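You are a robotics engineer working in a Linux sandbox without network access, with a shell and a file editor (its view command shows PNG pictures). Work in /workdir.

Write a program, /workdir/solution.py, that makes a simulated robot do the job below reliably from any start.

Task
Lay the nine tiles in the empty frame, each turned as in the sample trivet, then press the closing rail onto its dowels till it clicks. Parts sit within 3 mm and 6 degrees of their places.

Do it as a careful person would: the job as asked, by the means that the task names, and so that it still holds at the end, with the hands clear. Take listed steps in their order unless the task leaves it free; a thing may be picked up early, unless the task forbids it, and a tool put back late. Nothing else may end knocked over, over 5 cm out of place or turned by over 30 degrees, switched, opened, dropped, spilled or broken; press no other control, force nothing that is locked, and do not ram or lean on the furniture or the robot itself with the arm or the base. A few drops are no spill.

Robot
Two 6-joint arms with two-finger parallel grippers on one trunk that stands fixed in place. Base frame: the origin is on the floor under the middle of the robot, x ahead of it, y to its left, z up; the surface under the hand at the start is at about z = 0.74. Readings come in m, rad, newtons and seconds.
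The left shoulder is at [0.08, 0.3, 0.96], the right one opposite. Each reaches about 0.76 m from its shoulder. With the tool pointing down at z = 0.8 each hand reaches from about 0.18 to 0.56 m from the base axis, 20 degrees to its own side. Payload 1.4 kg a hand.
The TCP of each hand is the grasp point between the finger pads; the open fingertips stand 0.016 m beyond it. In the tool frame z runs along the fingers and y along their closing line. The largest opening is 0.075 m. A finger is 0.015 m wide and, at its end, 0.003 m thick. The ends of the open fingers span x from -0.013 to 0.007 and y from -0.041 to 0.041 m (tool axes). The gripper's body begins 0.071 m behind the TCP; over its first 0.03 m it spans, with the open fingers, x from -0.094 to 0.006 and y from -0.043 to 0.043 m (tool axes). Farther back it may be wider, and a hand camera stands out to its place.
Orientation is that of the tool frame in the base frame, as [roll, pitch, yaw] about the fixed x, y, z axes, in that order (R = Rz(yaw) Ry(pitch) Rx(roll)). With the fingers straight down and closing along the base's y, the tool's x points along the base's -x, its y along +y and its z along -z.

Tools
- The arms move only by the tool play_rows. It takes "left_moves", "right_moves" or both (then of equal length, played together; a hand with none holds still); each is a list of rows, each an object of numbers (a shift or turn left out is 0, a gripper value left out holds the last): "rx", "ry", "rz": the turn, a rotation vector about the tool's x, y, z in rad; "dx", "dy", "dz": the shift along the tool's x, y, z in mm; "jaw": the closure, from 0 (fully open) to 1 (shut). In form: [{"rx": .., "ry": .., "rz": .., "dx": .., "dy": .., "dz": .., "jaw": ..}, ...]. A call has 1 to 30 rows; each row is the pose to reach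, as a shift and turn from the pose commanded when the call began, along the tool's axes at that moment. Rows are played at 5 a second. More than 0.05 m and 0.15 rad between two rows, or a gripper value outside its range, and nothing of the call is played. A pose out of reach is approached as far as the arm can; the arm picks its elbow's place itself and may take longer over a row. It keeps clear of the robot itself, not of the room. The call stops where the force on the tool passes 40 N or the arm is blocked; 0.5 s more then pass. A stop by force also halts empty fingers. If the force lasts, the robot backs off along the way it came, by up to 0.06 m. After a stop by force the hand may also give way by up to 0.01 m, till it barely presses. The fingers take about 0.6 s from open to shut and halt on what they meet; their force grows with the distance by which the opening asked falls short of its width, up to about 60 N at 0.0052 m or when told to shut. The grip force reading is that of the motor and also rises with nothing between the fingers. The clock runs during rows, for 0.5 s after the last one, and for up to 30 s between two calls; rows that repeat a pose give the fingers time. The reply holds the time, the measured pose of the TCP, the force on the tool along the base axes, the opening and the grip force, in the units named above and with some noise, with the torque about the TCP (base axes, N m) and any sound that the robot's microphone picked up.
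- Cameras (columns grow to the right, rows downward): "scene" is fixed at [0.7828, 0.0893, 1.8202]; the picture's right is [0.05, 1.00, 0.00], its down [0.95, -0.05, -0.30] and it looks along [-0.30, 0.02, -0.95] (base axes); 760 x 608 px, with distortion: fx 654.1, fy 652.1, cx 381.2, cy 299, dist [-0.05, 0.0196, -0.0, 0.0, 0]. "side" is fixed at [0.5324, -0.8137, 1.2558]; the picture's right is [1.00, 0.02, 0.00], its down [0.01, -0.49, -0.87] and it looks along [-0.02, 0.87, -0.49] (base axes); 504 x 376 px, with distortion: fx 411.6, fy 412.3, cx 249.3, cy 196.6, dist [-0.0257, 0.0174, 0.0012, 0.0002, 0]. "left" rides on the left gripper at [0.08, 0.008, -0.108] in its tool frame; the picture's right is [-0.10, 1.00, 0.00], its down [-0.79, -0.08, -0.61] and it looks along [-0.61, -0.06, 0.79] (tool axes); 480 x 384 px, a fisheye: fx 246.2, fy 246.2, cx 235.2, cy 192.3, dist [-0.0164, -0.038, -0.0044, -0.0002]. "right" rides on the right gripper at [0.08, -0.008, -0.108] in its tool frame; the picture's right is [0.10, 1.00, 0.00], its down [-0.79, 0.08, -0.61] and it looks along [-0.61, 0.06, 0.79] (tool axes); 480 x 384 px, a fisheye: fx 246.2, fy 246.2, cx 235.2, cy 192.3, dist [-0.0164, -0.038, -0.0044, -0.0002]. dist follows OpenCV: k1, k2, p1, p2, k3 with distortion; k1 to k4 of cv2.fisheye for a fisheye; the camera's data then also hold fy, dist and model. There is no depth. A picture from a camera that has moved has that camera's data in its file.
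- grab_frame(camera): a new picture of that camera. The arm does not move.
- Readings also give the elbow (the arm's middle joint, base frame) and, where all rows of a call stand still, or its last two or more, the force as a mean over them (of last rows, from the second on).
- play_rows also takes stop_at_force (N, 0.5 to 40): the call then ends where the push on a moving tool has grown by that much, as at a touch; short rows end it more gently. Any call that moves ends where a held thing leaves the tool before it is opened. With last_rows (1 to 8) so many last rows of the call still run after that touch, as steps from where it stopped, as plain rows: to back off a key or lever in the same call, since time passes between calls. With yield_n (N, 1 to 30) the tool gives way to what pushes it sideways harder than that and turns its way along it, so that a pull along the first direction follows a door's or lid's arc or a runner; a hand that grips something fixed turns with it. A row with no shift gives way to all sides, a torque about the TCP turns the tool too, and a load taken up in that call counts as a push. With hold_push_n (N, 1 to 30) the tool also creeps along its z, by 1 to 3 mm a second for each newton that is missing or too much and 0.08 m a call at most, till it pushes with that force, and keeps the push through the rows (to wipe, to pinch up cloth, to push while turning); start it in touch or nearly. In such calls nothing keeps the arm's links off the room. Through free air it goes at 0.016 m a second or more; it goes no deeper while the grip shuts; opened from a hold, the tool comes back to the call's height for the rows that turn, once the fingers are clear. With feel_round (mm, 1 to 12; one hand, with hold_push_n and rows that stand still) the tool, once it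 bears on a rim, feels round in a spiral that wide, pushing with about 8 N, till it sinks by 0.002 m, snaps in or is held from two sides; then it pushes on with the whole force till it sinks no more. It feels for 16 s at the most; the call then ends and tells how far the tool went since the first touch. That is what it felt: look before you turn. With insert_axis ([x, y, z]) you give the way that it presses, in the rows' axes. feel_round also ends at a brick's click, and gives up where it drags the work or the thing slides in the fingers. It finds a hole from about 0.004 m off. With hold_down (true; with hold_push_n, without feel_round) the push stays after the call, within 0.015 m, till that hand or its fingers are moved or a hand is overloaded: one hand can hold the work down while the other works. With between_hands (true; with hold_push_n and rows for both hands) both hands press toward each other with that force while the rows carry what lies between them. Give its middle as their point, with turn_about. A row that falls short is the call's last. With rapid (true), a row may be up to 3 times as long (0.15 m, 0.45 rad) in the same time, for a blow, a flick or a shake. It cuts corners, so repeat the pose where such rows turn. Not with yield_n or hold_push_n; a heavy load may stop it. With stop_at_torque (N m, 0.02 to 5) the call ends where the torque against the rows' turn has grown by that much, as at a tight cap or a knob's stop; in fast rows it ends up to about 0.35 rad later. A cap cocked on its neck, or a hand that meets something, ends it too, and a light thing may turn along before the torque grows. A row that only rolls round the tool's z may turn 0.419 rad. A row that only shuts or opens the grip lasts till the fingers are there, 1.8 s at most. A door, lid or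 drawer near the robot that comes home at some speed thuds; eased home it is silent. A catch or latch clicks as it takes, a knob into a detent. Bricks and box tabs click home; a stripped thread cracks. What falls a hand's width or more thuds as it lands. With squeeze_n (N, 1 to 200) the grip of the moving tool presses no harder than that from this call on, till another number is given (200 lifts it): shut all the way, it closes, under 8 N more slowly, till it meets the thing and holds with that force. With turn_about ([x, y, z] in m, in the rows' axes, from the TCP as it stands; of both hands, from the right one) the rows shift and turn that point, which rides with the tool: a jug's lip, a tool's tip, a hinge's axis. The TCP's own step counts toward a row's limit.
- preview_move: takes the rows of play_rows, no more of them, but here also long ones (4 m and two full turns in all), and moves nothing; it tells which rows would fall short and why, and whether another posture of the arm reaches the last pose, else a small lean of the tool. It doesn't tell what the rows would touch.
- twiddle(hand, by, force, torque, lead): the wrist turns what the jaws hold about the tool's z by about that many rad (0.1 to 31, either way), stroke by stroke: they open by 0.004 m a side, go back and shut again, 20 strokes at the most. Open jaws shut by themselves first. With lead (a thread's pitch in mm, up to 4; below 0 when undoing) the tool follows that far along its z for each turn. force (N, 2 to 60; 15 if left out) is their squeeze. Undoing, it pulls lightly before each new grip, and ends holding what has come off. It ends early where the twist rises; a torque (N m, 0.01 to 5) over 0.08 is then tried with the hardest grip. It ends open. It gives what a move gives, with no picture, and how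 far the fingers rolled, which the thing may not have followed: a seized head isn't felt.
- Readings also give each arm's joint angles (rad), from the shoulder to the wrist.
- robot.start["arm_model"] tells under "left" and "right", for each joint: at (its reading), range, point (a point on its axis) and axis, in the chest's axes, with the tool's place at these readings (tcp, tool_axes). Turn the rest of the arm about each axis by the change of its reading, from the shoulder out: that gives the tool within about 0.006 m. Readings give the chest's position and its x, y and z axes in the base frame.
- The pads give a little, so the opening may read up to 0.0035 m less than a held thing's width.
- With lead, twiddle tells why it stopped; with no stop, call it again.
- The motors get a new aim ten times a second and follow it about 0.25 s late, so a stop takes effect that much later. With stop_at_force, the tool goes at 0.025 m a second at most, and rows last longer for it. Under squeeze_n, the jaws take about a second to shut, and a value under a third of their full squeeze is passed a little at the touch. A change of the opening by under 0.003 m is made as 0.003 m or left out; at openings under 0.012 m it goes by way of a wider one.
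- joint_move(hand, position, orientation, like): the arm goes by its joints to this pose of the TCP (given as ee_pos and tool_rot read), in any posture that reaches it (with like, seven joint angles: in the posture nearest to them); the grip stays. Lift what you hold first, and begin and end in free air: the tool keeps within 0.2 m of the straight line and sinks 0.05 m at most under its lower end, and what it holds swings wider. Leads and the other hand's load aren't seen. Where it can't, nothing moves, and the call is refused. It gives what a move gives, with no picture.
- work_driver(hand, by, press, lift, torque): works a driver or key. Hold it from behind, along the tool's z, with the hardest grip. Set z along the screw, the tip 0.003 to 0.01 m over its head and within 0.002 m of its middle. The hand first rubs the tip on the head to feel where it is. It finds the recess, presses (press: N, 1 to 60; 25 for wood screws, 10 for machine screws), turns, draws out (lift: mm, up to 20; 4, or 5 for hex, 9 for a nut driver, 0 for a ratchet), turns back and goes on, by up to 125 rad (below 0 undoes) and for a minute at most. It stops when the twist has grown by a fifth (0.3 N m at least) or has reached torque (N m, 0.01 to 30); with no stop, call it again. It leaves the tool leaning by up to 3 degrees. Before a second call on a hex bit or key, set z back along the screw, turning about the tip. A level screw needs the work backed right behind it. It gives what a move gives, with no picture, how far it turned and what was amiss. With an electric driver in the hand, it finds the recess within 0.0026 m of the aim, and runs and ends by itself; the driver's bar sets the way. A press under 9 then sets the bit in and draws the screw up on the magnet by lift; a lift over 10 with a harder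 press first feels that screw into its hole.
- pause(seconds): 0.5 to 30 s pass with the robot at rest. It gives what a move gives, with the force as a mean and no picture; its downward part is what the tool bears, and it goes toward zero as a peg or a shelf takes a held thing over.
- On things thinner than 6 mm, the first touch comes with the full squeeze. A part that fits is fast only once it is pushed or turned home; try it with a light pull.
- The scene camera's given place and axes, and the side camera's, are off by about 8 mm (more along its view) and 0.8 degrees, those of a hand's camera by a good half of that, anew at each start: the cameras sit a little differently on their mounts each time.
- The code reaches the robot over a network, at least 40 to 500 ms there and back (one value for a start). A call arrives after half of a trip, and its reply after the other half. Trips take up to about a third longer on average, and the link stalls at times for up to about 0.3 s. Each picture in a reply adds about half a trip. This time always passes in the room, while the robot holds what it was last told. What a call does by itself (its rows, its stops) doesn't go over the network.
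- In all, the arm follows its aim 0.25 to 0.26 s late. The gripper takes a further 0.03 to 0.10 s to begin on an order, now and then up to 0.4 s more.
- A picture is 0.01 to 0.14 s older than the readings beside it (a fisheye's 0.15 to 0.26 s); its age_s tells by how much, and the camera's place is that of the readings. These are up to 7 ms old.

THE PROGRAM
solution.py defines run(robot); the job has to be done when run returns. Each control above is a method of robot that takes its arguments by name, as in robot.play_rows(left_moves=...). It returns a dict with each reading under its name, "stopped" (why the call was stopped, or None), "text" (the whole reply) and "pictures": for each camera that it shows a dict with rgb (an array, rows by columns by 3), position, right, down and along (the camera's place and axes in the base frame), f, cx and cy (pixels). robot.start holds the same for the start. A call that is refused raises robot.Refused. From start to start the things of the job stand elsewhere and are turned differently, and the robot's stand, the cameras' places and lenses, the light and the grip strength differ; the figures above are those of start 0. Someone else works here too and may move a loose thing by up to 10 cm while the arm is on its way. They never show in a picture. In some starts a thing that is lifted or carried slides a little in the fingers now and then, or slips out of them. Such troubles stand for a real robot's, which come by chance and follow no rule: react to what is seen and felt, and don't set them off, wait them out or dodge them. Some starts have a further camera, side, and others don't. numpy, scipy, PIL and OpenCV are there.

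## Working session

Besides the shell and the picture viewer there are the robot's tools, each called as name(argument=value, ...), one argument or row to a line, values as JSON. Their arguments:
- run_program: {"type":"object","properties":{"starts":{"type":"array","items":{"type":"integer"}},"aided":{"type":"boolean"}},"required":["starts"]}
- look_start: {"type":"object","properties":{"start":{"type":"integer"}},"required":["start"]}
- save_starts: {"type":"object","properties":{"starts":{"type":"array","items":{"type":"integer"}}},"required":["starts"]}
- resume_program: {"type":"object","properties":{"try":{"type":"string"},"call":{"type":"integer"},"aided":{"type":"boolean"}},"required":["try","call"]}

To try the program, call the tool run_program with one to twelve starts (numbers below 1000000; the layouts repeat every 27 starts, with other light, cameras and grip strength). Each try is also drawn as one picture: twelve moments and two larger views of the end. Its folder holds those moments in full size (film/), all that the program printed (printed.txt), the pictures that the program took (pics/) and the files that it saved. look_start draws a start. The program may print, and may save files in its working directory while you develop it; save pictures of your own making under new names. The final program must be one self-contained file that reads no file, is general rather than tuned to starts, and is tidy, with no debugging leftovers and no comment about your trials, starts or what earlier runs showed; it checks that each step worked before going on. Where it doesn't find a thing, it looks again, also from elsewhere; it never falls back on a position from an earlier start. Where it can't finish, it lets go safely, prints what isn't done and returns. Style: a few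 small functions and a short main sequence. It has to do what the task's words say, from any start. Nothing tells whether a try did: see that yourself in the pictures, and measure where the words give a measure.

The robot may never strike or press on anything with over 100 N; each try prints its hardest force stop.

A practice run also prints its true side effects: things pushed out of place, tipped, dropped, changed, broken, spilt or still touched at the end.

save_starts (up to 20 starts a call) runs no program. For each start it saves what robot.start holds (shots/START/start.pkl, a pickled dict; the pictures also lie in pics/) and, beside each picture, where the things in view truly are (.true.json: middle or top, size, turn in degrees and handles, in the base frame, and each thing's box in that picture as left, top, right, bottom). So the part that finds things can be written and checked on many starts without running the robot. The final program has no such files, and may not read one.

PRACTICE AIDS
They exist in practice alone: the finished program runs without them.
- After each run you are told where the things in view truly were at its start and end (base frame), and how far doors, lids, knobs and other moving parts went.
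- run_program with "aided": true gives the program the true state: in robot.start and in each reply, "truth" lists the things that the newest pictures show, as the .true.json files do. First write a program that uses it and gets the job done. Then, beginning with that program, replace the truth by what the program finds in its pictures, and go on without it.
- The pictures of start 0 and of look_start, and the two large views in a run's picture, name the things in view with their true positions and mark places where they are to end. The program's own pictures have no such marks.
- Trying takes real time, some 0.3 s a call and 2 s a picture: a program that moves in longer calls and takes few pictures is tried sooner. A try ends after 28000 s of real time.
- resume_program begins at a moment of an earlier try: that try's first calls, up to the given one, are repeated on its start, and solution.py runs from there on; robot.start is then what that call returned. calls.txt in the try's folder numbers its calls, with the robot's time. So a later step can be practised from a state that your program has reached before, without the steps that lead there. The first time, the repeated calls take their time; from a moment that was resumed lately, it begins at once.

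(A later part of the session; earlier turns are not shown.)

run_program(
  starts=[27,31,34,35,36,37,38,39,41,42,43,48],
)

```text
start 27: the program ran to its end; ended at 874 s after 323 calls; force stops 0; side effects: none; picture: runs/017_start27/film.png
truly, at the start (base frame, m): green tile middle [0.595, 0.2, 0.745], turned 62.0 degrees; yellow tile middle [0.4, -0.259, 0.745], turned 96.0 degrees; blue tile middle [0.496, 0.371, 0.745], turned 152.0 degrees; yellow tile middle [0.555, -0.345, 0.745], turned 155.0 degrees; blue tile middle [0.532, -0.124, 0.745], turned -177.0 degrees; yellow tile middle [0.701, 0.374, 0.745], turned 39.0 degrees; blue tile middle [0.467, 0.477, 0.745], turned 137.0 degrees; yellow tile middle [0.244, 0.308, 0.745], turned -162.0 degrees; blue tile middle [0.502, 0.237, 0.745], turned -29.0 degrees; closing rail middle [0.356, -0.124, 0.745], turned 150.0 degrees; empty trivet frame middle [0.48, 0.05, 0.75], turned -90.0 degrees
truly, at the end (base frame, m): green tile middle [0.595, 0.2, 0.745], turned 62.0 degrees; yellow tile middle [0.319, 0.008, 0.745], turned 180.0 degrees; blue tile middle [0.496, 0.371, 0.745], turned 152.0 degrees; yellow tile middle [0.555, -0.345, 0.745], turned 155.0 degrees; blue tile middle [0.531, -0.001, 0.756], turned -90.0 degrees; yellow tile middle [0.701, 0.374, 0.745], turned 39.0 degrees; blue tile middle [0.467, 0.477, 0.745], turned 137.0 degrees; yellow tile middle [0.244, 0.308, 0.745], turned -162.0 degrees; blue tile middle [0.531, 0.102, 0.756], turned 0.0 degrees; closing rail middle [0.356, -0.124, 0.745], turned 150.0 degrees
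 823 MAP frame (486.0 36.8 750.0 y-0.7 t0.0) missing [0, 0, 0, 0] call 306
  823 STEP lay_tile left yellow tile (319.6 0.2 751.0 y180.0 t0.0) lean 20 -> (1, 0) (23.0 0.0 11.0 y-90.0 t0.0)
  830     p90 yellow tile ag 0.92 [-0.5 5.2 -0.0 | 0.7 -0.2 -1.0]
Trying again: the left arm does not reach a place.
  839 STATE at call 311
  849     p92 frame ag 0.91 [-2.4 6.7 -1.1 | 0.6 0.7 0.9]
  849     p92 blue tile ag 0.87 [0.5 0.1 -0.4 | -0.4 -0.6 -0.4]
  849     p92 blue tile ag 0.92 [-0.0 0.0 0.0 | 0.6 -0.4 -0.0]
  849    tile (50.5 50.9 11.0 y-0.4 t0.0) (50.8 -51.2 11.0 y-90.1 t0.0) tips [-128.1   -4.8   60.5]
  855 MAP frame (485.9 36.9 750.0 y-0.6 t0.0) missing [0, 0, 0, 0] call 315
  855 STEP lay_tile left yellow tile (319.6 0.2 751.0 y180.0 t0.0) lean 10 -> (1, 0) (23.0 0.0 11.0 y-90.0 t0.0)
  863     p93 yellow tile ag 0.92 [-0.3 4.8 -0.8 | 0.5 -0.3 -1.1]
Trying again: the left arm does not reach a place.
Not done: 7 of the tiles are not laid, and the rail is not seen to be home.

start 31: the program ran to its end; ended at 1170 s after 600 calls; force stops 0; side effects: none; picture: runs/017_start31/film.png
truly, at the start (base frame, m): green tile middle [0.491, 0.353, 0.745], turned -96.0 degrees; yellow tile middle [0.632, -0.176, 0.745], turned -105.0 degrees; blue tile middle [0.577, 0.329, 0.745], turned -153.0 degrees; yellow tile middle [0.65, -0.368, 0.745], turned -109.0 degrees; blue tile middle [0.514, -0.23, 0.745], turned 80.0 degrees; yellow tile middle [0.308, 0.162, 0.745], turned 110.0 degrees; blue tile middle [0.565, 0.117, 0.745], turned 172.0 degrees; yellow tile middle [0.292, 0.304, 0.745], turned 10.0 degrees; blue tile middle [0.438, 0.198, 0.745], turned 133.0 degrees; closing rail middle [0.361, -0.244, 0.745], turned 23.0 degrees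; empty trivet frame middle [0.48, -0.05, 0.75], turned -90.0 degrees
truly, at the end (base frame, m): green tile middle [0.481, -0.05, 0.756], turned -90.0 degrees; yellow tile middle [0.532, -0.05, 0.756], turned -90.0 degrees; blue tile middle [0.532, -0.102, 0.756], turned -90.0 degrees; yellow tile middle [0.43, -0.051, 0.756], turned 90.0 degrees; blue tile middle [0.431, 0.001, 0.756], turned 90.0 degrees; yellow tile middle [0.482, 0.0, 0.756], turned 0.0 degrees; blue tile middle [0.43, -0.102, 0.756], turned 180.0 degrees; yellow tile middle [0.481, -0.102, 0.756], turned 180.0 degrees; blue tile middle [0.532, 0.0, 0.756], turned 0.0 degrees; closing rail middle [0.396, -0.051, 0.757], turned 90.0 degrees
0 | -0.0 0.0 0.1]
 1134    grip (-0.7 0.0 -2.7 y-29.3 t175.1) gap 16.1 F 30.8
 1134     p169 frame ag 0.99 [-0.1 1.8 -1.1 | 0.0 -0.2 0.2]
 1134    held vs goal [ 0.2 -0.1  6.6 -0.1  0.1 -0.1]
 1134    SEAT [-0.6  0.3  6.4 -0.6  0.5  6.8] 6.8
 1138 STATE at call 587
 1138 MAP frame (468.8 -56.1 750.0 y1.3 t0.0) missing [0, 0, 0, 0] call 587
 1138 STEP press_rail right frame (468.8 -56.1 750.0 y1.3 t0.0) lean 0 -> None 
 1146     p170 frame ag 0.96 [2.8 -3.6 -1.2 | 0.3 0.3 -0.3]
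 1146     p170 rail ag 0.79 [-1.4 0.0 -0.4 | 0.2 -1.1 0.5]
 1146    SEAT [-1.5  0.8  3.2 -1.4 -0.8  0.1] 3.2
 1146    SEAT [-1.5  0.8  3.2 -1.4 -0.8  0.1] 3.2
 1146    rail (-85.0 -1.4 12.6 y90.5 t1.1) off 3.2
 1156    TEXT 593 ['heard: snap']
 1159     p171 frame ag 0.91 [-0.5 -0.6 0.8 | 0.0 0.1 -0.2]
 1159     p171 rail ag 0.47 [0.7 -0.3 -1.5 | 0.1 0.5 -0.2]
 1159    SEAT [-0.7  0.2  1.1 -0.7 -0.7 -0.7] 1.1
 1159    SEAT [-0.7  0.2  1.1 -0.7 -0.7 -0.7] 1.1
 1159    rail (-84.8 -0.7 11.2 y90.3 t0.7) off 1.1

start 34: the program ran to its end; ended at 71 s after 29 calls; force stops 0; side effects: none; picture: runs/017_start34/film.png
truly, at the start (base frame, m): green tile middle [0.419, 0.018, 0.745], turned 94.0 degrees; yellow tile middle [0.601, -0.357, 0.745], turned 142.0 degrees; blue tile middle [0.368, 0.212, 0.745], turned -65.0 degrees; yellow tile middle [0.491, -0.535, 0.745], turned 36.0 degrees; blue tile middle [0.317, -0.165, 0.745], turned 68.0 degrees; yellow tile middle [0.374, 0.102, 0.745], turned -176.0 degrees; blue tile middle [0.581, -0.004, 0.745], turned 4.0 degrees; yellow tile middle [0.629, -0.085, 0.745], turned -7.0 degrees; blue tile middle [0.611, 0.14, 0.745], turned -175.0 degrees; closing rail middle [0.381, -0.297, 0.745], turned -18.0 degrees; empty trivet frame middle [0.48, -0.15, 0.75], turned -90.0 degrees
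truly, at the end (base frame, m): green tile middle [0.419, 0.018, 0.745], turned 94.0 degrees; yellow tile middle [0.601, -0.357, 0.745], turned 142.0 degrees; blue tile middle [0.368, 0.212, 0.745], turned -65.0 degrees; yellow tile middle [0.491, -0.535, 0.745], turned 36.0 degrees; blue tile middle [0.317, -0.165, 0.745], turned 68.0 degrees; yellow tile middle [0.374, 0.102, 0.745], turned -176.0 degrees; blue tile middle [0.581, -0.004, 0.745], turned 4.0 degrees; yellow tile middle [0.629, -0.085, 0.745], turned -7.0 degrees; blue tile middle [0.611, 0.14, 0.745], turned -175.0 degrees; closing rail middle [0.381, -0.297, 0.745], turned -18.0 degrees; empty trivet frame middle [0.48, -0.15, 0.75], turned -90.0 degrees
   20 mount [-3.6 -3.8  0.4] 0.63
   20     p2 frame ag 0.85 [-4.0 0.5 -3.8 | -0.3 1.1 -0.2]
   25 mount [-3.6 -3.8  0.1] 0.72
   25     p4 frame ag 0.95 [-0.9 -1.6 -0.7 | 0.4 0.2 0.0]
   32 bias [-1.5 -0.8 -0.1] [ 0.1 -0.1 -0.1 -0.9  0.3 -0.1]
   40 mount [ 3.1 -4.9  5.1] 0.75
   40     p6 frame ag 0.50 NOT FOUND
   40     p6 frame ag 0.39 NOT FOUND
   46 mount [ 2.8 -4.1  5.4] 0.61
   46     p8 frame ag 0.19 NOT FOUND
   46     p8 frame ag 0.56 NOT FOUND
   53 mount [ 3.3 -5.2  5.9] 0.72
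   53     p10 frame ag 0.47 NOT FOUND
   53     p10 frame ag 0.42 NOT FOUND
   59 mount [ 2.8 -3.9  5.7] 0.73
   59     p12 frame ag 0.28 NOT FOUND
   59     p12 frame ag 0.45 NOT FOUND
Stopping: the left camera does not see the frame.
Not done: 9 of the tiles are not laid, and the rail is not seen to be home.

start 35: the program ran to its end; ended at 1020 s after 578 calls; force stops 0; side effects: none; picture: runs/017_start35/film.png
truly, at the start (base frame, m): green tile middle [0.692, 0.211, 0.745], turned 176.0 degrees; yellow tile middle [0.606, -0.186, 0.745], turned 106.0 degrees; blue tile middle [0.451, 0.433, 0.745], turned 89.0 degrees; yellow tile middle [0.498, -0.337, 0.745], turned 11.0 degrees; blue tile middle [0.495, -0.158, 0.745], turned 146.0 degrees; yellow tile middle [0.249, 0.18, 0.745], turned -43.0 degrees; blue tile middle [0.51, 0.143, 0.745], turned 8.0 degrees; yellow tile middle [0.372, 0.177, 0.745], turned 108.0 degrees; blue tile middle [0.33, 0.325, 0.745], turned 48.0 degrees; closing rail middle [0.308, -0.23, 0.745], turned 144.0 degrees; empty trivet frame middle [0.48, 0.0, 0.75], turned -90.0 degrees
truly, at the end (base frame, m): green tile middle [0.481, 0.0, 0.756], turned 180.0 degrees; yellow tile middle [0.431, 0.0, 0.756], turned 89.0 degrees; blue tile middle [0.431, -0.051, 0.756], turned 180.0 degrees; yellow tile middle [0.482, 0.051, 0.756], turned 0.0 degrees; blue tile middle [0.531, -0.051, 0.756], turned -90.0 degrees; yellow tile middle [0.481, -0.051, 0.756], turned 180.0 degrees; blue tile middle [0.532, 0.051, 0.756], turned 0.0 degrees; yellow tile middle [0.532, 0.0, 0.756], turned -90.0 degrees; blue tile middle [0.432, 0.051, 0.756], turned 90.0 degrees; closing rail middle [0.395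, 0.0, 0.757], turned -90.0 degrees
0.0 -0.1 -0.0]
  985    grip (0.7 -0.1 -3.7 y-15.5 t177.1) gap 16.2 F 26.3
  985     p166 frame ag 0.97 [0.0 -0.4 -1.0 | 0.1 -0.0 -0.1]
  985    held vs goal [-0.2  0.   6.8 -0.1 -0.2  0. ]
  985    SEAT [-0.5  0.8  6.6 -0.5  0.7  7. ] 7.0
  989 STATE at call 564
  989 MAP frame (470.6 -9.8 750.0 y-0.7 t0.0) missing [0, 0, 0, 0] call 564
  989 STEP press_rail right frame (470.6 -9.8 750.0 y-0.7 t0.0) lean 0 -> None 
  997     p167 frame ag 0.92 [1.6 -2.0 -0.5 | 0.1 0.2 -0.2]
  997     p167 rail ag 0.86 [-1.0 0.2 -0.2 | -0.6 -0.5 0.1]
  997    SEAT [-1.   0.4  2.6 -1.   0.1  1.1] 2.6
  997    SEAT [-1.   0.4  2.6 -1.   0.1  1.1] 2.6
  997    rail (-85.2 -1.0 12.8 y90.1 t0.8) off 2.6
 1005    TEXT 569 ['heard: snap']
 1008     p168 frame ag 0.88 [-0.1 -0.7 1.0 | 0.0 -0.1 0.0]
 1008     p168 rail ag 0.49 [-0.2 -0.4 -1.7 | 0.4 -0.8 0.1]
 1008    SEAT [-1.2  0.1  2.1 -1.2 -0.5 -1.8] 2.1
 1008    SEAT [-1.2  0.1  2.1 -1.2 -0.5 -1.8] 2.1
 1008    rail (-84.8 -1.2 11.2 y90.2 t1.3) off 2.1

start 36: the program ran to its end; ended at 905 s after 495 calls; force stops 0; side effects: none; picture: runs/017_start36/film.png
truly, at the start (base frame, m): green tile middle [0.632, 0.067, 0.745], turned -138.0 degrees; yellow tile middle [0.607, -0.203, 0.745], turned -124.0 degrees; blue tile middle [0.522, 0.131, 0.745], turned -91.0 degrees; yellow tile middle [0.55, -0.397, 0.745], turned 130.0 degrees; blue tile middle [0.552, -0.309, 0.745], turned -83.0 degrees; yellow tile middle [0.614, 0.17, 0.745], turned 70.0 degrees; blue tile middle [0.411, 0.364, 0.745], turned -111.0 degrees; yellow tile middle [0.445, 0.123, 0.745], turned -170.0 degrees; blue tile middle [0.227, 0.104, 0.745], turned 95.0 degrees; closing rail middle [0.36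, -0.2, 0.745], turned 163.0 degrees; empty trivet frame middle [0.48, -0.05, 0.75], turned -90.0 degrees; sample trivet middle [0.764, -0.05, 0.868], turned -90.0 degrees
truly, at the end (base frame, m): green tile middle [0.482, -0.049, 0.756], turned -90.0 degrees; yellow tile middle [0.532, -0.051, 0.756], turned -90.0 degrees; blue tile middle [0.531, -0.101, 0.756], turned -90.0 degrees; yellow tile middle [0.432, -0.05, 0.756], turned 90.0 degrees; blue tile middle [0.532, 0.001, 0.756], turned 0.0 degrees; yellow tile middle [0.482, 0.001, 0.756], turned 0.0 degrees; blue tile middle [0.43, -0.101, 0.756], turned 180.0 degrees; yellow tile middle [0.481, -0.101, 0.756], turned 180.0 degrees; blue tile middle [0.432, 0.001, 0.756], turned 90.0 degrees; closing rail middle [0.396, -0.05, 0.757], turned -90.0 degrees
0 -0.4 -0.1]
  870    grip (0.0 -0.2 -4.4 y-20.5 t178.4) gap 16.1 F 26.1
  870     p148 frame ag 0.97 [0.8 -1.3 -0.6 | -0.0 -0.0 -0.1]
  870    held vs goal [-0.1  0.1  6.2  0.6 -0.   0. ]
  870    SEAT [-0.4  0.7  7.1 -0.4  0.7  5.3] 7.1
  874 STATE at call 482
  874 MAP frame (490.4 -54.3 750.0 y-0.0 t0.0) missing [0, 0, 0, 0] call 482
  874 STEP press_rail right frame (490.4 -54.3 750.0 y-0.0 t0.0) lean 0 -> None 
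  882     p149 frame ag 0.92 [1.9 -2.6 -0.1 | 0.4 -0.5 -0.2]
  882     p149 rail ag 0.66 [0.8 -0.1 -0.5 | 0.5 0.5 -0.3]
  882    SEAT [ 0.8 -0.5  0.7  0.8  0.4  2.3] 2.3
  882    SEAT [ 0.8 -0.5  0.7  0.8  0.4  2.3] 2.3
  882    rail (-84.9 0.8 12.5 y89.7 t0.8) off 2.3
  891    TEXT 487 ['heard: snap']
  893     p150 frame ag 0.91 [-0.5 -0.4 0.7 | -0.0 0.0 0.0]
  893     p150 rail ag 0.51 [-1.1 -0.3 -1.3 | 0.3 -0.9 0.3]
  893    SEAT [-0.4 -0.4  0.8 -0.4 -0.3 -0.3] 0.8
  893    SEAT [-0.4 -0.4  0.8 -0.4 -0.3 -0.3] 0.8
  893    rail (-84.6 -0.4 11.2 y90.0 t0.9) off 0.8

start 37: the program ran to its end; ended at 1619 s after 677 calls; force stops 0; side effects: none; picture: runs/017_start37/film.png
truly, at the start (base frame, m): green tile middle [0.417, 0.207, 0.745], turned 86.0 degrees; yellow tile middle [0.379, -0.384, 0.745], turned -170.0 degrees; blue tile middle [0.654, 0.054, 0.745], turned 115.0 degrees; yellow tile middle [0.634, -0.345, 0.745], turned -22.0 degrees; blue tile middle [0.491, -0.385, 0.745], turned -163.0 degrees; yellow tile middle [0.576, 0.179, 0.745], turned 113.0 degrees; blue tile middle [0.635, -0.11, 0.745], turned -95.0 degrees; yellow tile middle [0.283, 0.033, 0.745], turned 104.0 degrees; blue tile middle [0.454, 0.026, 0.745], turned -148.0 degrees; closing rail middle [0.402, -0.291, 0.745], turned 165.0 degrees; empty trivet frame middle [0.48, -0.15, 0.75], turned -90.0 degrees
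truly, at the end (base frame, m): green tile middle [0.482, -0.15, 0.756], turned 0.0 degrees; yellow tile middle [0.532, -0.149, 0.756], turned -90.0 degrees; blue tile middle [0.432, -0.098, 0.756], turned 90.0 degrees; yellow tile middle [0.481, -0.201, 0.756], turned 180.0 degrees; blue tile middle [0.431, -0.201, 0.756], turned 180.0 degrees; yellow tile middle [0.431, -0.15, 0.756], turned 90.0 degrees; blue tile middle [0.531, -0.201, 0.756], turned -90.0 degrees; yellow tile middle [0.482, -0.098, 0.756], turned 0.0 degrees; blue tile middle [0.532, -0.099, 0.756], turned 0.0 degrees; closing rail middle [0.391, -0.149, 0.761], turned 87.0 degrees; empty trivet frame middle [0.48, -0.15, 0.75], turned -90.0 degrees
| -0.0 -0.1 -0.1]
 1589     p208 blue tile ag 0.93 [-0.2 0.4 0.4 | 0.5 0.0 0.1]
 1589     p208 blue tile ag 0.96 [-1.2 0.1 -1.1 | 0.1 1.0 -0.3]
 1589     p208 yellow tile ag 0.91 [0.0 -0.2 -0.2 | 0.1 0.1 -0.1]
 1589    tile (-49.2 51.2 11.0 y90.0 t0.0) (-50.0 -51.5 11.0 y-180.0 t0.0) (-49.8 -0.7 11.0 y89.7 t0.0) tips [-131.1   -0.    60. ]
 1602     p210 frame ag 0.82 [7.8 -6.4 0.2 | 0.1 0.1 0.4]
 1602     p210 blue tile ag 0.92 [-0.1 0.4 0.4 | 0.3 -0.1 -0.1]
 1602     p210 blue tile ag 0.93 [-0.9 0.2 -0.8 | -0.4 -0.0 0.7]
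 1602     p210 yellow tile ag 0.91 [-0.0 -0.4 -0.4 | -0.1 -0.2 0.3]
 1602    tile (-49.2 51.2 11.0 y89.9 t0.0) (-49.9 -51.6 11.0 y-179.3 t0.0) (-49.8 -0.7 11.0 y89.9 t0.0) tips [-138.3    6.4   59.6]
 1615 MAP frame (472.7 -138.3 750.0 y-0.2 t0.0) missing [0, 0, 0, 1] call 673
Trying again: nothing that is needed is in sight and in reach.
 1617 STATE at call 675
Stopping: dev time limit.
Not done: 0 of the tiles are not laid, and the rail is not seen to be home.

start 38: the program ran to its end; ended at 907 s after 482 calls; force stops 1, the hardest at 40 N; side effects: none; picture: runs/017_start38/film.png
truly, at the start (base frame, m): green tile middle [0.611, 0.089, 0.745], turned -139.0 degrees; yellow tile middle [0.658, -0.304, 0.745], turned 135.0 degrees; blue tile middle [0.388, -0.019, 0.745], turned -179.0 degrees; yellow tile middle [0.45, -0.32, 0.745], turned -104.0 degrees; blue tile middle [0.657, -0.394, 0.745], turned 80.0 degrees; yellow tile middle [0.524, 0.217, 0.745], turned -41.0 degrees; blue tile middle [0.455, 0.132, 0.745], turned -93.0 degrees; yellow tile middle [0.545, 0.309, 0.745], turned -89.0 degrees; blue tile middle [0.287, 0.166, 0.745], turned 76.0 degrees; closing rail middle [0.575, -0.38, 0.745], turned 99.0 degrees; empty trivet frame middle [0.53, -0.1, 0.75], turned -90.0 degrees
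truly, at the end (base frame, m): green tile middle [0.532, -0.099, 0.756], turned -90.0 degrees; yellow tile middle [0.532, -0.151, 0.756], turned 180.0 degrees; blue tile middle [0.482, -0.151, 0.756], turned -180.0 degrees; yellow tile middle [0.582, -0.1, 0.756], turned -90.0 degrees; blue tile middle [0.482, -0.049, 0.756], turned 90.0 degrees; yellow tile middle [0.532, -0.049, 0.756], turned 0.0 degrees; blue tile middle [0.582, -0.151, 0.756], turned -90.0 degrees; yellow tile middle [0.482, -0.101, 0.756], turned 90.0 degrees; blue tile middle [0.582, -0.049, 0.756], turned 0.0 degrees; closing rail middle [0.446, -0.1, 0.757], turned 90.0 degrees
883     p145 rail ag 0.45 [-2.7 -1.1 2.1 | -0.1 -0.8 -0.3]
  883    SEAT [2.  1.  3.1 2.  0.9 3.9] 3.9
  883    SEAT [2.  1.  3.1 2.  0.9 3.9] 3.9
  883    rail (-86.0 2.0 14.5 y-90.0 t1.1) off 3.9
  886    TEXT 473 ['stops so far: 1, the hardest at 40 N']
  892    TEXT 474 ['stops so far: 1, the hardest at 40 N']
  893    TEXT 475 ['stops so far: 1, the hardest at 40 N']
  895    TEXT 476 ['stops so far: 1, the hardest at 40 N']
  895     p146 frame ag 0.85 [0.0 0.9 -0.1 | 0.2 0.0 0.3]
  895     p146 rail ag 0.49 [1.9 1.2 -3.5 | -0.1 0.1 0.0]
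  895    SEAT [ 0.1 -0.1 -0.2  0.1 -0.2  0.3] 0.3
  895    SEAT [ 0.1 -0.1 -0.2  0.1 -0.2  0.3] 0.3
  895    rail (-84.8 0.1 11.1 y-90.0 t1.1) off 0.3
  897    TEXT 478 ['stops so far: 1, the hardest at 40 N']
  904    TEXT 479 ['stops so far: 1, the hardest at 40 N']
  905    TEXT 480 ['stops so far: 1, the hardest at 40 N']
  906    TEXT 481 ['stops so far: 1, the hardest at 40 N']
  907    TEXT 482 ['stops so far: 1, the hardest at 40 N']

start 39: the program ran to its end; ended at 1000 s after 587 calls; force stops 0; side effects: none; picture: runs/017_start39/film.png
truly, at the start (base frame, m): green tile middle [0.431, 0.248, 0.745], turned 21.0 degrees; yellow tile middle [0.396, -0.2, 0.745], turned -72.0 degrees; blue tile middle [0.342, -0.08, 0.745], turned 155.0 degrees; yellow tile middle [0.36, -0.371, 0.745], turned 8.0 degrees; blue tile middle [0.512, -0.349, 0.745], turned -50.0 degrees; yellow tile middle [0.534, 0.313, 0.745], turned 23.0 degrees; blue tile middle [0.676, 0.146, 0.745], turned -85.0 degrees; yellow tile middle [0.501, 0.14, 0.745], turned 152.0 degrees; blue tile middle [0.388, 0.123, 0.745], turned 63.0 degrees; closing rail middle [0.381, -0.277, 0.745], turned 176.0 degrees; empty trivet frame middle [0.53, -0.05, 0.75], turned -90.0 degrees
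truly, at the end (base frame, m): green tile middle [0.531, -0.052, 0.756], turned 1.0 degrees; yellow tile middle [0.581, -0.052, 0.756], turned -90.0 degrees; blue tile middle [0.482, -0.104, 0.756], turned -180.0 degrees; yellow tile middle [0.531, -0.001, 0.756], turned 0.0 degrees; blue tile middle [0.582, -0.103, 0.756], turned -90.0 degrees; yellow tile middle [0.481, -0.052, 0.756], turned 91.0 degrees; blue tile middle [0.48, -0.002, 0.756], turned 90.0 degrees; yellow tile middle [0.532, -0.104, 0.756], turned -180.0 degrees; blue tile middle [0.581, -0.001, 0.756], turned 0.0 degrees; closing rail middle [0.445, -0.053, 0.757], turned -90.0 degrees
0.0 0.3 -0.1]
  966    grip (2.4 -0.1 -2.4 y-58.9 t179.4) gap 16.2 F 29.9
  966     p161 frame ag 0.98 [1.3 -1.5 0.0 | 0.2 -0.2 -0.3]
  966    held vs goal [ 0.  -0.5  7.  -0.5 -0.3  0. ]
  966    SEAT [-0.9  0.7  6.3 -0.9  0.6  7.8] 7.8
  970 STATE at call 574
  970 MAP frame (533.2 -52.9 750.0 y-0.1 t0.0) missing [0, 0, 0, 0] call 574
  970 STEP press_rail right frame (533.2 -52.9 750.0 y-0.1 t0.0) lean 0 -> None 
  978     p162 frame ag 0.93 [1.8 -1.3 -0.9 | 0.3 -0.3 0.0]
  978     p162 rail ag 0.78 [-1.3 0.1 -0.2 | -0.0 -0.9 0.4]
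  978    SEAT [-1.3  0.6  3.2 -1.3 -0.5  0.4] 3.2
  978    SEAT [-1.3  0.6  3.2 -1.3 -0.5  0.4] 3.2
  978    rail (-85.1 -1.3 12.8 y90.4 t0.9) off 3.2
  986    TEXT 579 ['heard: snap']
  989     p163 frame ag 0.84 [0.4 -2.2 1.9 | -0.2 -0.0 -0.1]
  989     p163 rail ag 0.48 [1.3 -0.4 -1.8 | -0.2 1.0 -0.5]
  989    SEAT [ 0.1 -0.5 -0.   0.1 -0.2  0.1] 0.1
  989    SEAT [ 0.1 -0.5 -0.   0.1 -0.2  0.1] 0.1
  989    rail (-84.6 0.1 11.1 y89.9 t0.2) off 0.1

start 41: the program ran to its end; ended at 1157 s after 581 calls; force stops 0; side effects: none; picture: runs/017_start41/film.png
truly, at the start (base frame, m): green tile middle [0.385, -0.006, 0.745], turned -72.0 degrees; yellow tile middle [0.529, -0.245, 0.745], turned -77.0 degrees; blue tile middle [0.369, 0.081, 0.745], turned 155.0 degrees; yellow tile middle [0.639, -0.375, 0.745], turned -78.0 degrees; blue tile middle [0.719, -0.259, 0.745], turned 100.0 degrees; yellow tile middle [0.532, 0.269, 0.745], turned 61.0 degrees; blue tile middle [0.554, 0.112, 0.745], turned -175.0 degrees; yellow tile middle [0.68, -0.016, 0.745], turned 49.0 degrees; blue tile middle [0.274, 0.231, 0.745], turned -13.0 degrees; closing rail middle [0.4, -0.388, 0.745], turned 104.0 degrees; empty trivet frame middle [0.53, -0.1, 0.75], turned -90.0 degrees
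truly, at the end (base frame, m): green tile middle [0.532, -0.101, 0.756], turned -90.0 degrees; yellow tile middle [0.582, -0.101, 0.756], turned -90.0 degrees; blue tile middle [0.582, -0.049, 0.756], turned 0.0 degrees; yellow tile middle [0.532, -0.151, 0.756], turned 180.0 degrees; blue tile middle [0.481, -0.151, 0.756], turned 180.0 degrees; yellow tile middle [0.532, -0.049, 0.756], turned 0.0 degrees; blue tile middle [0.482, -0.049, 0.756], turned 90.0 degrees; yellow tile middle [0.481, -0.099, 0.756], turned 90.0 degrees; blue tile middle [0.582, -0.151, 0.756], turned -90.0 degrees; closing rail middle [0.446, -0.1, 0.757], turned -90.0 degrees
 -0.0 -0.0 -0.1]
 1119    grip (0.8 -0.3 -3.1 y-109.1 t178.7) gap 16.1 F 30.2
 1119     p172 frame ag 0.98 [-0.0 0.1 -1.4 | 0.0 0.1 0.1]
 1119    held vs goal [ 0.5 -0.5  7.7  0.1 -0.2 -0.2]
 1119    SEAT [-0.9 -0.1  7.9 -0.9  0.6  7.5] 7.9
 1124 STATE at call 567
 1124 MAP frame (526.5 -75.2 750.0 y0.0 t0.0) missing [0, 0, 0, 0] call 567
 1124 STEP press_rail right frame (526.5 -75.2 750.0 y0.0 t0.0) lean 0 -> None 
 1132     p173 frame ag 0.92 [1.6 -2.3 -0.3 | -0.7 0.1 -0.3]
 1132     p173 rail ag 0.82 [1.5 0.2 -0.0 | -0.3 1.3 -0.3]
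 1132    SEAT [ 1.4 -0.3  0.   1.5  0.7  3.9] 3.9
 1132    SEAT [ 1.4 -0.3  0.   1.5  0.7  3.9] 3.9
 1132    rail (-85.2 1.5 13.0 y89.7 t1.3) off 3.9
 1142    TEXT 573 ['heard: snap']
 1145     p174 frame ag 0.89 [-0.7 1.8 1.4 | -0.0 -0.1 0.4]
 1145     p174 rail ag 0.45 [-0.3 -0.1 -1.5 | 0.1 -0.0 -0.2]
 1145    SEAT [ 1.1 -0.8 -1.4  1.2  0.9  2.4] 2.4
 1145    SEAT [ 1.1 -0.8 -1.4  1.2  0.9  2.4] 2.4
 1145    rail (-85.1 1.1 11.5 y89.4 t1.3) off 2.4

start 42: the program ran to its end; ended at 963 s after 553 calls; force stops 0; side effects: none; picture: runs/017_start42/film.png
truly, at the start (base frame, m): green tile middle [0.313, -0.024, 0.745], turned -145.0 degrees; yellow tile middle [0.392, -0.086, 0.745], turned 85.0 degrees; blue tile middle [0.489, 0.226, 0.745], turned 132.0 degrees; yellow tile middle [0.306, -0.24, 0.745], turned -149.0 degrees; blue tile middle [0.451, -0.267, 0.745], turned -10.0 degrees; yellow tile middle [0.578, 0.21, 0.745], turned -94.0 degrees; blue tile middle [0.705, 0.307, 0.745], turned -175.0 degrees; yellow tile middle [0.38, 0.237, 0.745], turned -55.0 degrees; blue tile middle [0.584, 0.387, 0.745], turned 11.0 degrees; closing rail middle [0.568, -0.138, 0.745], turned 18.0 degrees; empty trivet frame middle [0.48, 0.05, 0.75], turned -90.0 degrees
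truly, at the end (base frame, m): green tile middle [0.482, 0.052, 0.756], turned 180.0 degrees; yellow tile middle [0.482, 0.102, 0.756], turned 0.0 degrees; blue tile middle [0.432, -0.001, 0.756], turned -180.0 degrees; yellow tile middle [0.482, -0.001, 0.756], turned -180.0 degrees; blue tile middle [0.532, 0.0, 0.756], turned -90.0 degrees; yellow tile middle [0.532, 0.052, 0.756], turned -90.0 degrees; blue tile middle [0.431, 0.102, 0.756], turned 90.0 degrees; yellow tile middle [0.432, 0.051, 0.756], turned 90.0 degrees; blue tile middle [0.532, 0.102, 0.756], turned 0.0 degrees; closing rail middle [0.396, 0.05, 0.757], turned 90.0 degrees

  915 MAP frame (476.6 66.8 750.0 y0.5 t0.0) missing [0, 0, 0, 0] call 533
  915 STEP press_rail left frame (476.6 66.8 750.0 y0.5 t0.0) lean 0 -> None 
  931     p167 frame ag 0.90 [-0.4 0.8 -0.2 | -0.3 0.1 0.0]
  931     p167 rail ag 0.83 [0.4 0.1 -0.1 | -0.3 0.6 -0.4]
  931    SEAT [ 0.4 -0.6  1.   0.4  0.7  2.8] 2.8
  931    SEAT [ 0.4 -0.6  1.   0.4  0.7  2.8] 2.8
  931    rail (-85.1 0.4 12.9 y89.6 t0.7) off 2.8
  939    TEXT 540 ['heard: snap']
  942     p168 frame ag 0.92 [-0.6 -0.7 0.8 | 0.2 -0.1 -0.2]
  942     p168 rail ag 0.48 [-1.9 -0.3 -1.3 | 0.7 -2.3 0.8]
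  942    SEAT [-1.5  0.3  3.1 -1.5 -0.7 -1.9] 3.1
  942    SEAT [-1.5  0.3  3.1 -1.5 -0.7 -1.9] 3.1
  942    rail (-84.8 -1.5 11.6 y90.3 t1.7) off 3.1
  952     p169 frame ag 0.90 [-0.5 0.8 0.8 | 0.1 0.1 0.1]
  952     p169 rail ag 0.45 [0.2 0.1 -0.2 | 0.0 0.4 -0.0]
  952    SEAT [-1.3  0.3  2.3 -1.3 -0.6 -1.5] 2.3
  952    SEAT [-1.3  0.3  2.3 -1.3 -0.6 -1.5] 2.3
  952    rail (-84.8 -1.3 11.4 y90.3 t1.3) off 2.3

start 43: the program ran to its end; ended at 932 s after 519 calls; force stops 0; side effects: none; picture: runs/017_start43/film.png
truly, at the start (base frame, m): green tile middle [0.374, 0.336, 0.745], turned 73.0 degrees; yellow tile middle [0.531, -0.507, 0.745], turned 134.0 degrees; blue tile middle [0.318, 0.197, 0.745], turned -74.0 degrees; yellow tile middle [0.324, -0.179, 0.745], turned -71.0 degrees; blue tile middle [0.413, -0.364, 0.745], turned -142.0 degrees; yellow tile middle [0.401, 0.09, 0.745], turned -81.0 degrees; blue tile middle [0.672, 0.157, 0.745], turned -155.0 degrees; yellow tile middle [0.558, 0.119, 0.745], turned 155.0 degrees; blue tile middle [0.567, 0.222, 0.745], turned -88.0 degrees; closing rail middle [0.322, -0.287, 0.745], turned -179.0 degrees; empty trivet frame middle [0.48, -0.1, 0.75], turned -90.0 degrees
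truly, at the end (base frame, m): green tile middle [0.482, -0.101, 0.756], turned 90.0 degrees; yellow tile middle [0.432, -0.102, 0.756], turned 90.0 degrees; blue tile middle [0.532, -0.049, 0.756], turned 0.0 degrees; yellow tile middle [0.532, -0.101, 0.756], turned -90.0 degrees; blue tile middle [0.532, -0.152, 0.756], turned -90.0 degrees; yellow tile middle [0.482, -0.152, 0.756], turned 180.0 degrees; blue tile middle [0.431, -0.152, 0.756], turned 180.0 degrees; yellow tile middle [0.482, -0.049, 0.756], turned 0.0 degrees; blue tile middle [0.431, -0.049, 0.756], turned 90.0 degrees; closing rail middle [0.396, -0.1, 0.757], turned -90.0 degrees
| -0.0 -0.3 -0.1]
  898    grip (2.4 -0.6 -4.0 y72.0 t178.4) gap 16.1 F 29.5
  898     p157 frame ag 0.97 [-0.4 0.2 -0.6 | -0.3 -0.1 0.1]
  898    held vs goal [-0.3 -0.3  5.9  0.7 -0.  -0.3]
  898    SEAT [-0.7  0.5  6.9 -0.7  1.4  5. ] 6.9
  901 STATE at call 505
  901 MAP frame (489.5 -94.8 750.0 y-0.4 t0.0) missing [0, 0, 0, 0] call 505
  901 STEP press_rail right frame (489.5 -94.8 750.0 y-0.4 t0.0) lean 0 -> None 
  909     p158 frame ag 0.91 [2.2 -3.7 -0.3 | -0.1 -0.4 -0.1]
  909     p158 rail ag 0.78 [0.6 0.0 -0.3 | 1.1 0.7 -0.3]
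  909    SEAT [ 0.6 -0.5  0.6  0.6  0.5  2.7] 2.7
  909    SEAT [ 0.6 -0.5  0.6  0.6  0.5  2.7] 2.7
  909    rail (-85.0 0.6 12.7 y89.7 t1.3) off 2.7
  919    TEXT 511 ['heard: snap']
  921     p159 frame ag 0.88 [0.1 0.5 0.8 | -0.1 0.0 0.0]
  921     p159 rail ag 0.51 [-0.5 -0.2 -1.4 | 0.0 -0.3 0.1]
  921    SEAT [ 0.1 -0.5 -0.3  0.1  0.2  0.8] 0.8
  921    SEAT [ 0.1 -0.5 -0.3  0.1  0.2  0.8] 0.8
  921    rail (-84.8 0.1 11.3 y89.8 t1.2) off 0.8

start 48: the program ran to its end; ended at 438 s after 174 calls; force stops 0; side effects: none; picture: runs/017_start48/film.png
truly, at the start (base frame, m): green tile middle [0.524, 0.457, 0.745], turned 101.0 degrees; yellow tile middle [0.474, -0.1, 0.745], turned 3.0 degrees; blue tile middle [0.328, 0.265, 0.745], turned -110.0 degrees; yellow tile middle [0.368, -0.158, 0.745], turned 12.0 degrees; blue tile middle [0.529, -0.289, 0.745], turned 130.0 degrees; yellow tile middle [0.494, 0.302, 0.745], turned 134.0 degrees; blue tile middle [0.728, 0.277, 0.745], turned 11.0 degrees; yellow tile middle [0.46, 0.198, 0.745], turned 135.0 degrees; blue tile middle [0.353, 0.461, 0.745], turned -178.0 degrees; closing rail middle [0.68, -0.173, 0.745], turned -41.0 degrees; empty trivet frame middle [0.48, 0.05, 0.75], turned -90.0 degrees
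truly, at the end (base frame, m): green tile middle [0.524, 0.457, 0.745], turned 101.0 degrees; yellow tile middle [0.474, -0.1, 0.745], turned 3.0 degrees; blue tile middle [0.531, 0.005, 0.756], turned -90.0 degrees; yellow tile middle [0.368, -0.158, 0.745], turned 12.0 degrees; blue tile middle [0.322, -0.018, 0.745], turned -90.0 degrees; yellow tile middle [0.494, 0.302, 0.745], turned 134.0 degrees; blue tile middle [0.728, 0.277, 0.745], turned 11.0 degrees; yellow tile middle [0.46, 0.198, 0.745], turned 135.0 degrees; blue tile middle [0.353, 0.461, 0.745], turned -178.0 degrees; closing rail middle [0.68, -0.173, 0.745], turned -41.0 degrees
 place.
  401 STATE at call 160
  411     p54 frame ag 0.96 [-0.9 -0.1 -0.8 | -0.0 0.2 0.1]
  411     p54 blue tile ag 0.92 [0.2 0.1 -0.0 | 0.0 -0.2 -0.2]
  411    tile (50.9 -45.2 11.0 y-90.0 t0.0) tips [-128.6    0.2   59.6]
  417 MAP frame (481.9 53.7 750.0 y0.6 t0.0) missing [0, 0, 0, 0] call 164
  417 STEP lay_tile left blue tile (326.1 -12.6 751.0 y-89.8 t0.0) lean 38 -> (1, 1) (46.0 42.5 11.0 y0.0 t0.0)
Trying again: the left arm does not reach a place.
  419 STATE at call 166
  428     p56 frame ag 0.95 [0.6 0.2 0.3 | 0.1 -0.1 -0.1]
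  428     p56 blue tile ag 0.92 [-0.1 0.1 -0.1 | 0.1 -0.1 0.0]
  428    tile (50.9 -45.1 11.0 y-89.9 t0.0) tips [-130.3   -0.2   59.6]
  435 MAP frame (481.9 53.8 750.0 y0.7 t0.0) missing [0, 0, 0, 0] call 170
  435 STEP lay_tile left blue tile (326.1 -12.6 751.0 y-89.8 t0.0) lean 38 -> (1, 1) (46.0 42.5 11.0 y0.0 t0.0)
Trying again: the left arm does not reach a place.
Not done: 8 of the tiles are not laid, and the rail is not seen to be home.
```

```bash
cd /workdir; for s in 27 48; do echo == $s; grep -E "STEP|Trying|TEXT|bias|mount" runs/017_start$s/printed.txt | cut -c1-150 | head -24; done; echo; for s in 31 35 36 37 38 39 41 42 43; do echo == $s; grep -E "Trying|TEXT" runs/017_start$s/printed.txt | grep -v "\['stops so far" | cut -c1-220 | head -12; done
```

```text
== 27
   16 mount [-5.2 -1.1 -2.6] 0.68
   21 mount [-4.8 -1.  -3. ] 0.71
   28 bias [-3.8 -9.3  0.3] [-0.2 -0.1  0.1 -0.2  1.4  0.1]
   34 mount [-1.4 -1.3  4.5] 0.71
   38 mount [-1.6 -1.   4.7] 0.79
   45 bias [ 10.8 -10.4  -0.2] [0.  0.3 0.1 1.9 1.1 0.5]
   45 STEP lay_tile left blue tile (509.6 224.5 751.0 y-30.0 t0.0) lean 20 -> (1, 1) (46.0 42.5 11.0 y0.0 t0.0)
   90 STEP put_down right blue tile (537.2 -140.5 751.0 y-177.6 t0.0) lean 20 -> None (320.0 0.0 751.0 y-179.9 t0.0)
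  132 STEP put_down left blue tile (315.8 -0.7 751.0 y179.9 t0.0) lean 10 -> None (360.0 200.0 751.0 y-179.9 t0.0)
Trying again: the blue tile does not lie where it was.
  177 STEP put_down left blue tile (353.5 -46.4 751.0 y179.9 t0.0) lean 20 -> None (360.0 200.0 751.0 y-179.9 t0.0)
  211 STEP lay_tile left blue tile (358.4 200.4 751.0 y-179.6 t0.0) lean 20 -> (1, -1) (46.0 -42.5 11.0 y-90.0 t0.0)
Trying again: the left arm does not reach a place.
  273 STEP lay_tile left blue tile (359.6 199.9 751.0 y-179.3 t0.0) lean 30 -> (1, -1) (46.0 -42.5 11.0 y-90.0 t0.0)
  313 STEP spread_row left frame (485.2 36.4 750.0 y-0.8 t0.0) lean 20 -> (1, 0) 
  343 STEP put_down right yellow tile (402.0 -276.2 751.0 y95.4 t0.0) lean 20 -> None (320.0 0.0 751.0 y-179.9 t0.0)
  379 STEP lay_tile left yellow tile (319.6 0.2 751.0 y180.0 t0.0) lean 20 -> (1, 0) (23.0 0.0 11.0 y-90.0 t0.0)
Trying again: the left arm does not reach a place.
  418 STEP lay_tile left yellow tile (319.6 0.2 751.0 y180.0 t0.0) lean 30 -> (1, 0) (23.0 0.0 11.0 y-90.0 t0.0)
Trying again: the left arm does not reach a place.
  451 STEP lay_tile left yellow tile (319.6 0.2 751.0 y180.0 t0.0) lean 38 -> (1, 0) (23.0 0.0 11.0 y-90.0 t0.0)
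Trying again: the left arm does not reach a place.
  485 STEP lay_tile left yellow tile (319.6 0.2 751.0 y180.0 t0.0) lean 20 -> (1, 0) (23.0 0.0 11.0 y-90.0 t0.0)
Trying again: the left arm does not reach a place.
== 48
   19 mount [-2.9  1.1  4.9] 0.76
   23 mount [-2.6  1.1  4.8] 0.78
   30 bias [6.9 3.6 0. ] [-0.2  0.2  0.1  1.6  0.8  1.6]
   36 mount [ 1.7 -1.3  5.1] 0.83
   40 mount [ 1.3 -1.   4.8] 0.77
   46 bias [ 7.2  3.  -0. ] [-0.7  0.3  0.2  2.3  0.9  4.3]
   46 STEP lay_tile left blue tile (329.8 268.8 751.0 y-109.5 t0.0) lean 20 -> (1, -1) (46.0 -42.5 11.0 y-90.0 t0.0)
   91 STEP put_down right blue tile (532.5 -279.9 751.0 y129.6 t0.0) lean 20 -> None (320.0 0.0 751.0 y-89.9 t0.0)
  133 STEP lay_tile left blue tile (326.1 -12.6 751.0 y-89.8 t0.0) lean 38 -> (1, 1) (46.0 42.5 11.0 y0.0 t0.0)
Trying again: the left arm does not reach a place.
  156 STEP lay_tile left blue tile (326.1 -12.6 751.0 y-89.7 t0.0) lean 38 -> (1, 1) (46.0 42.5 11.0 y0.0 t0.0)
Trying again: the left arm does not reach a place.
  175 STEP push_home left blue tile (532.0 9.3 761.0 y-89.1 t0.0) lean 30 -> (1, -1) 
  202 STEP lay_tile left blue tile (326.1 -12.6 751.0 y-89.8 t0.0) lean 38 -> (1, 1) (46.0 42.5 11.0 y0.0 t0.0)
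Trying again: the left arm does not reach a place.
  224 STEP lay_tile left blue tile (326.1 -12.6 751.0 y-89.7 t0.0) lean 38 -> (1, 1) (46.0 42.5 11.0 y0.0 t0.0)
Trying again: the left arm does not reach a place.
  242 STEP lay_tile left blue tile (326.1 -12.6 751.0 y-89.8 t0.0) lean 38 -> (1, 1) (46.0 42.5 11.0 y0.0 t0.0)
Trying again: the left arm does not reach a place.
  260 STEP lay_tile left blue tile (326.1 -12.6 751.0 y-89.8 t0.0) lean 38 -> (1, 1) (46.0 42.5 11.0 y0.0 t0.0)
Trying again: the left arm does not reach a place.
  277 STEP lay_tile left blue tile (326.1 -12.6 751.0 y-89.8 t0.0) lean 38 -> (1, 1) (46.0 42.5 11.0 y0.0 t0.0)
Trying again: the left arm does not reach a place.
  294 STEP lay_tile left blue tile (326.1 -12.6 751.0 y-89.8 t0.0) lean 38 -> (1, 1) (46.0 42.5 11.0 y0.0 t0.0)

== 31
Trying again: the left arm does not reach a place.
Trying again: the blue tile does not lie where it was.
Trying again: the blue tile does not lie where it was.
Trying again: the left arm does not reach a place.
 1156    TEXT 593 ['heard: snap']
== 35
Trying again: the blue tile does not lie where it was.
  345    TEXT 175 ['stopped in row 6 (right hand): the held thing left the tool; the commanded pose is now the measured one']
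Trying again: the right arm stopped: stopped in row 6 (right hand): the held thing left the tool; the commanded pose is now the measured one.
 1005    TEXT 569 ['heard: snap']
== 36
  891    TEXT 487 ['heard: snap']
== 37
Trying again: the blue tile does not lie where it was.
Trying again: the rail does not click home.
Trying again: the rail is not on its dowels.
Trying again: the rail is not on its dowels.
Trying again: the rail is not on its dowels.
Trying again: the rail does not lie where it was.
Trying again: nothing that is needed is in sight and in reach.
== 38
Trying again: the left arm does not reach a place.
  880    TEXT 469 ['heard: snap', 'stops so far: 1, the hardest at 40 N']
== 39
Trying again: the rail does not show in the fingers.
  986    TEXT 579 ['heard: snap']
== 41
Trying again: the right arm does not reach a place.
Trying again: the rail does not lie where it was.
 1142    TEXT 573 ['heard: snap']
== 42
  181    TEXT 98 ['stopped in row 6 (left hand): the held thing left the tool; the commanded pose is now the measured one']
Trying again: the left arm stopped: stopped in row 6 (left hand): the held thing left the tool; the commanded pose is now the measured one.
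Trying again: the left arm does not reach a place.
  939    TEXT 540 ['heard: snap']
== 43
  113    TEXT 56 ['stopped in row 12 (left hand): the held thing left the tool; the commanded pose is now the measured one']
Trying again: the left arm stopped: stopped in row 12 (left hand): the held thing left the tool; the commanded pose is now the measured one.
  919    TEXT 511 ['heard: snap']
```

```bash
cd /workdir; for s in 31 35 36 37 38 39 41 42 43; do echo == $s; grep -E "SEAT|STEP (set_rail|press)" runs/017_start$s/printed.txt | uniq | awk '/STEP press/{print; exit} {print}' | cut -c1-110 | head -40; done
```

```text
== 31
 1095 STEP set_rail right rail (357.7 -240.3 751.0 y23.4 t0.0) lean 0 -> None (-85.0 0.0 11.0 y90.0 t0.0)
 1130    SEAT [ 1.1 -1.  10.7  1.1 -1.4 10.7] 10.7
 1134    SEAT [-0.6  0.3  6.4 -0.6  0.5  6.8] 6.8
 1138 STEP press_rail right frame (468.8 -56.1 750.0 y1.3 t0.0) lean 0 -> None 
== 35
  934 STEP set_rail right rail (295.7 -237.0 751.0 y-36.8 t0.0) lean 0 -> None (-85.0 0.0 11.0 y90.0 t0.0)
  973    SEAT [ 1.3 -1.1 10.9  1.3 -0.3 10.6] 10.9
  985    SEAT [-0.5  0.8  6.6 -0.5  0.7  7. ] 7.0
  989 STEP press_rail right frame (470.6 -9.8 750.0 y-0.7 t0.0) lean 0 -> None 
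== 36
  836 STEP set_rail right rail (372.1 -203.9 751.0 y-16.9 t0.0) lean 0 -> None (-85.0 0.0 11.0 y90.0 t0.0)
  870    SEAT [-0.4  0.7  7.1 -0.4  0.7  5.3] 7.1
  874 STEP press_rail right frame (490.4 -54.3 750.0 y-0.0 t0.0) lean 0 -> None 
== 37
  998 STEP set_rail right rail (403.5 -286.5 751.0 y-14.3 t0.0) lean 0 -> None (-85.0 0.0 11.0 y-90.0 t0.0)
 1041    SEAT [0.1 2.6 9.3 0.1 2.8 9.1] 9.3
 1050    SEAT [-0.4  1.3  4.  -0.4  1.3  4. ] 4.0
 1054 STEP press_rail right frame (480.5 -144.9 750.0 y0.2 t0.0) lean 0 -> None 
== 38
  811 STEP set_rail right rail (570.8 -370.9 751.0 y-81.2 t0.0) lean 0 -> None (-85.0 0.0 11.0 y-90.0 t0.0)
  859    SEAT [0.  0.7 4.6 0.  0.6 4.7] 4.7
  863 STEP press_rail right frame (526.1 -90.2 750.0 y0.1 t0.0) lean 0 -> None 
== 39
  826 STEP set_rail right rail (382.0 -277.5 751.0 y-4.0 t0.0) lean 0 -> None (-85.0 0.0 11.0 y90.0 t0.0)
  888 STEP set_rail right rail (321.5 -5.0 751.0 y0.1 t0.0) lean 0 -> None (-85.0 0.0 11.0 y90.0 t0.0)
  962    SEAT [-0.3 -1.5 10.9 -0.3 -1.2 11. ] 11.0
  966    SEAT [-0.9  0.7  6.3 -0.9  0.6  7.8] 7.8
  970 STEP press_rail right frame (533.2 -52.9 750.0 y-0.1 t0.0) lean 0 -> None 
== 41
 1007 STEP set_rail right rail (396.4 -363.6 751.0 y-75.3 t0.0) lean 0 -> None (-85.0 0.0 11.0 y90.0 t0.0)
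 1042 STEP set_rail right rail (351.9 -424.1 751.0 y-77.1 t0.0) lean 0 -> None (-85.0 0.0 11.0 y90.0 t0.0)
 1082    SEAT [ 0.8 -0.9 10.5  0.8 -0.8 10.7] 10.7
 1093    SEAT [ 0.3 -1.2 10.4  0.3 -1.2 10.5] 10.5
 1115    SEAT [ 0.6 -1.1 10.3  0.6 -0.9 10.3] 10.3
 1119    SEAT [-0.9 -0.1  7.9 -0.9  0.6  7.5] 7.9
 1124 STEP press_rail right frame (526.5 -75.2 750.0 y0.0 t0.0) lean 0 -> None 
== 42
  855 STEP set_rail right rail (565.2 -119.3 751.0 y18.7 t0.0) lean 20 -> None (-85.0 0.0 11.0 y90.0 t0.0)
  894    SEAT [ 0.8 -0.1  8.5  0.8 -0.1  8.8] 8.8
  905    SEAT [ 0.  -1.2 11.5  0.  -1.2  9.6] 11.5
  912    SEAT [-0.3  0.2  7.3 -0.3  0.7  7.3] 7.3
  915 STEP press_rail left frame (476.6 66.8 750.0 y0.5 t0.0) lean 0 -> None 
== 43
  861 STEP set_rail right rail (331.3 -283.4 751.0 y-0.5 t0.0) lean 0 -> None (-85.0 0.0 11.0 y90.0 t0.0)
  898    SEAT [-0.7  0.5  6.9 -0.7  1.4  5. ] 6.9
  901 STEP press_rail right frame (489.5 -94.8 750.0 y-0.4 t0.0) lean 0 -> None 
```

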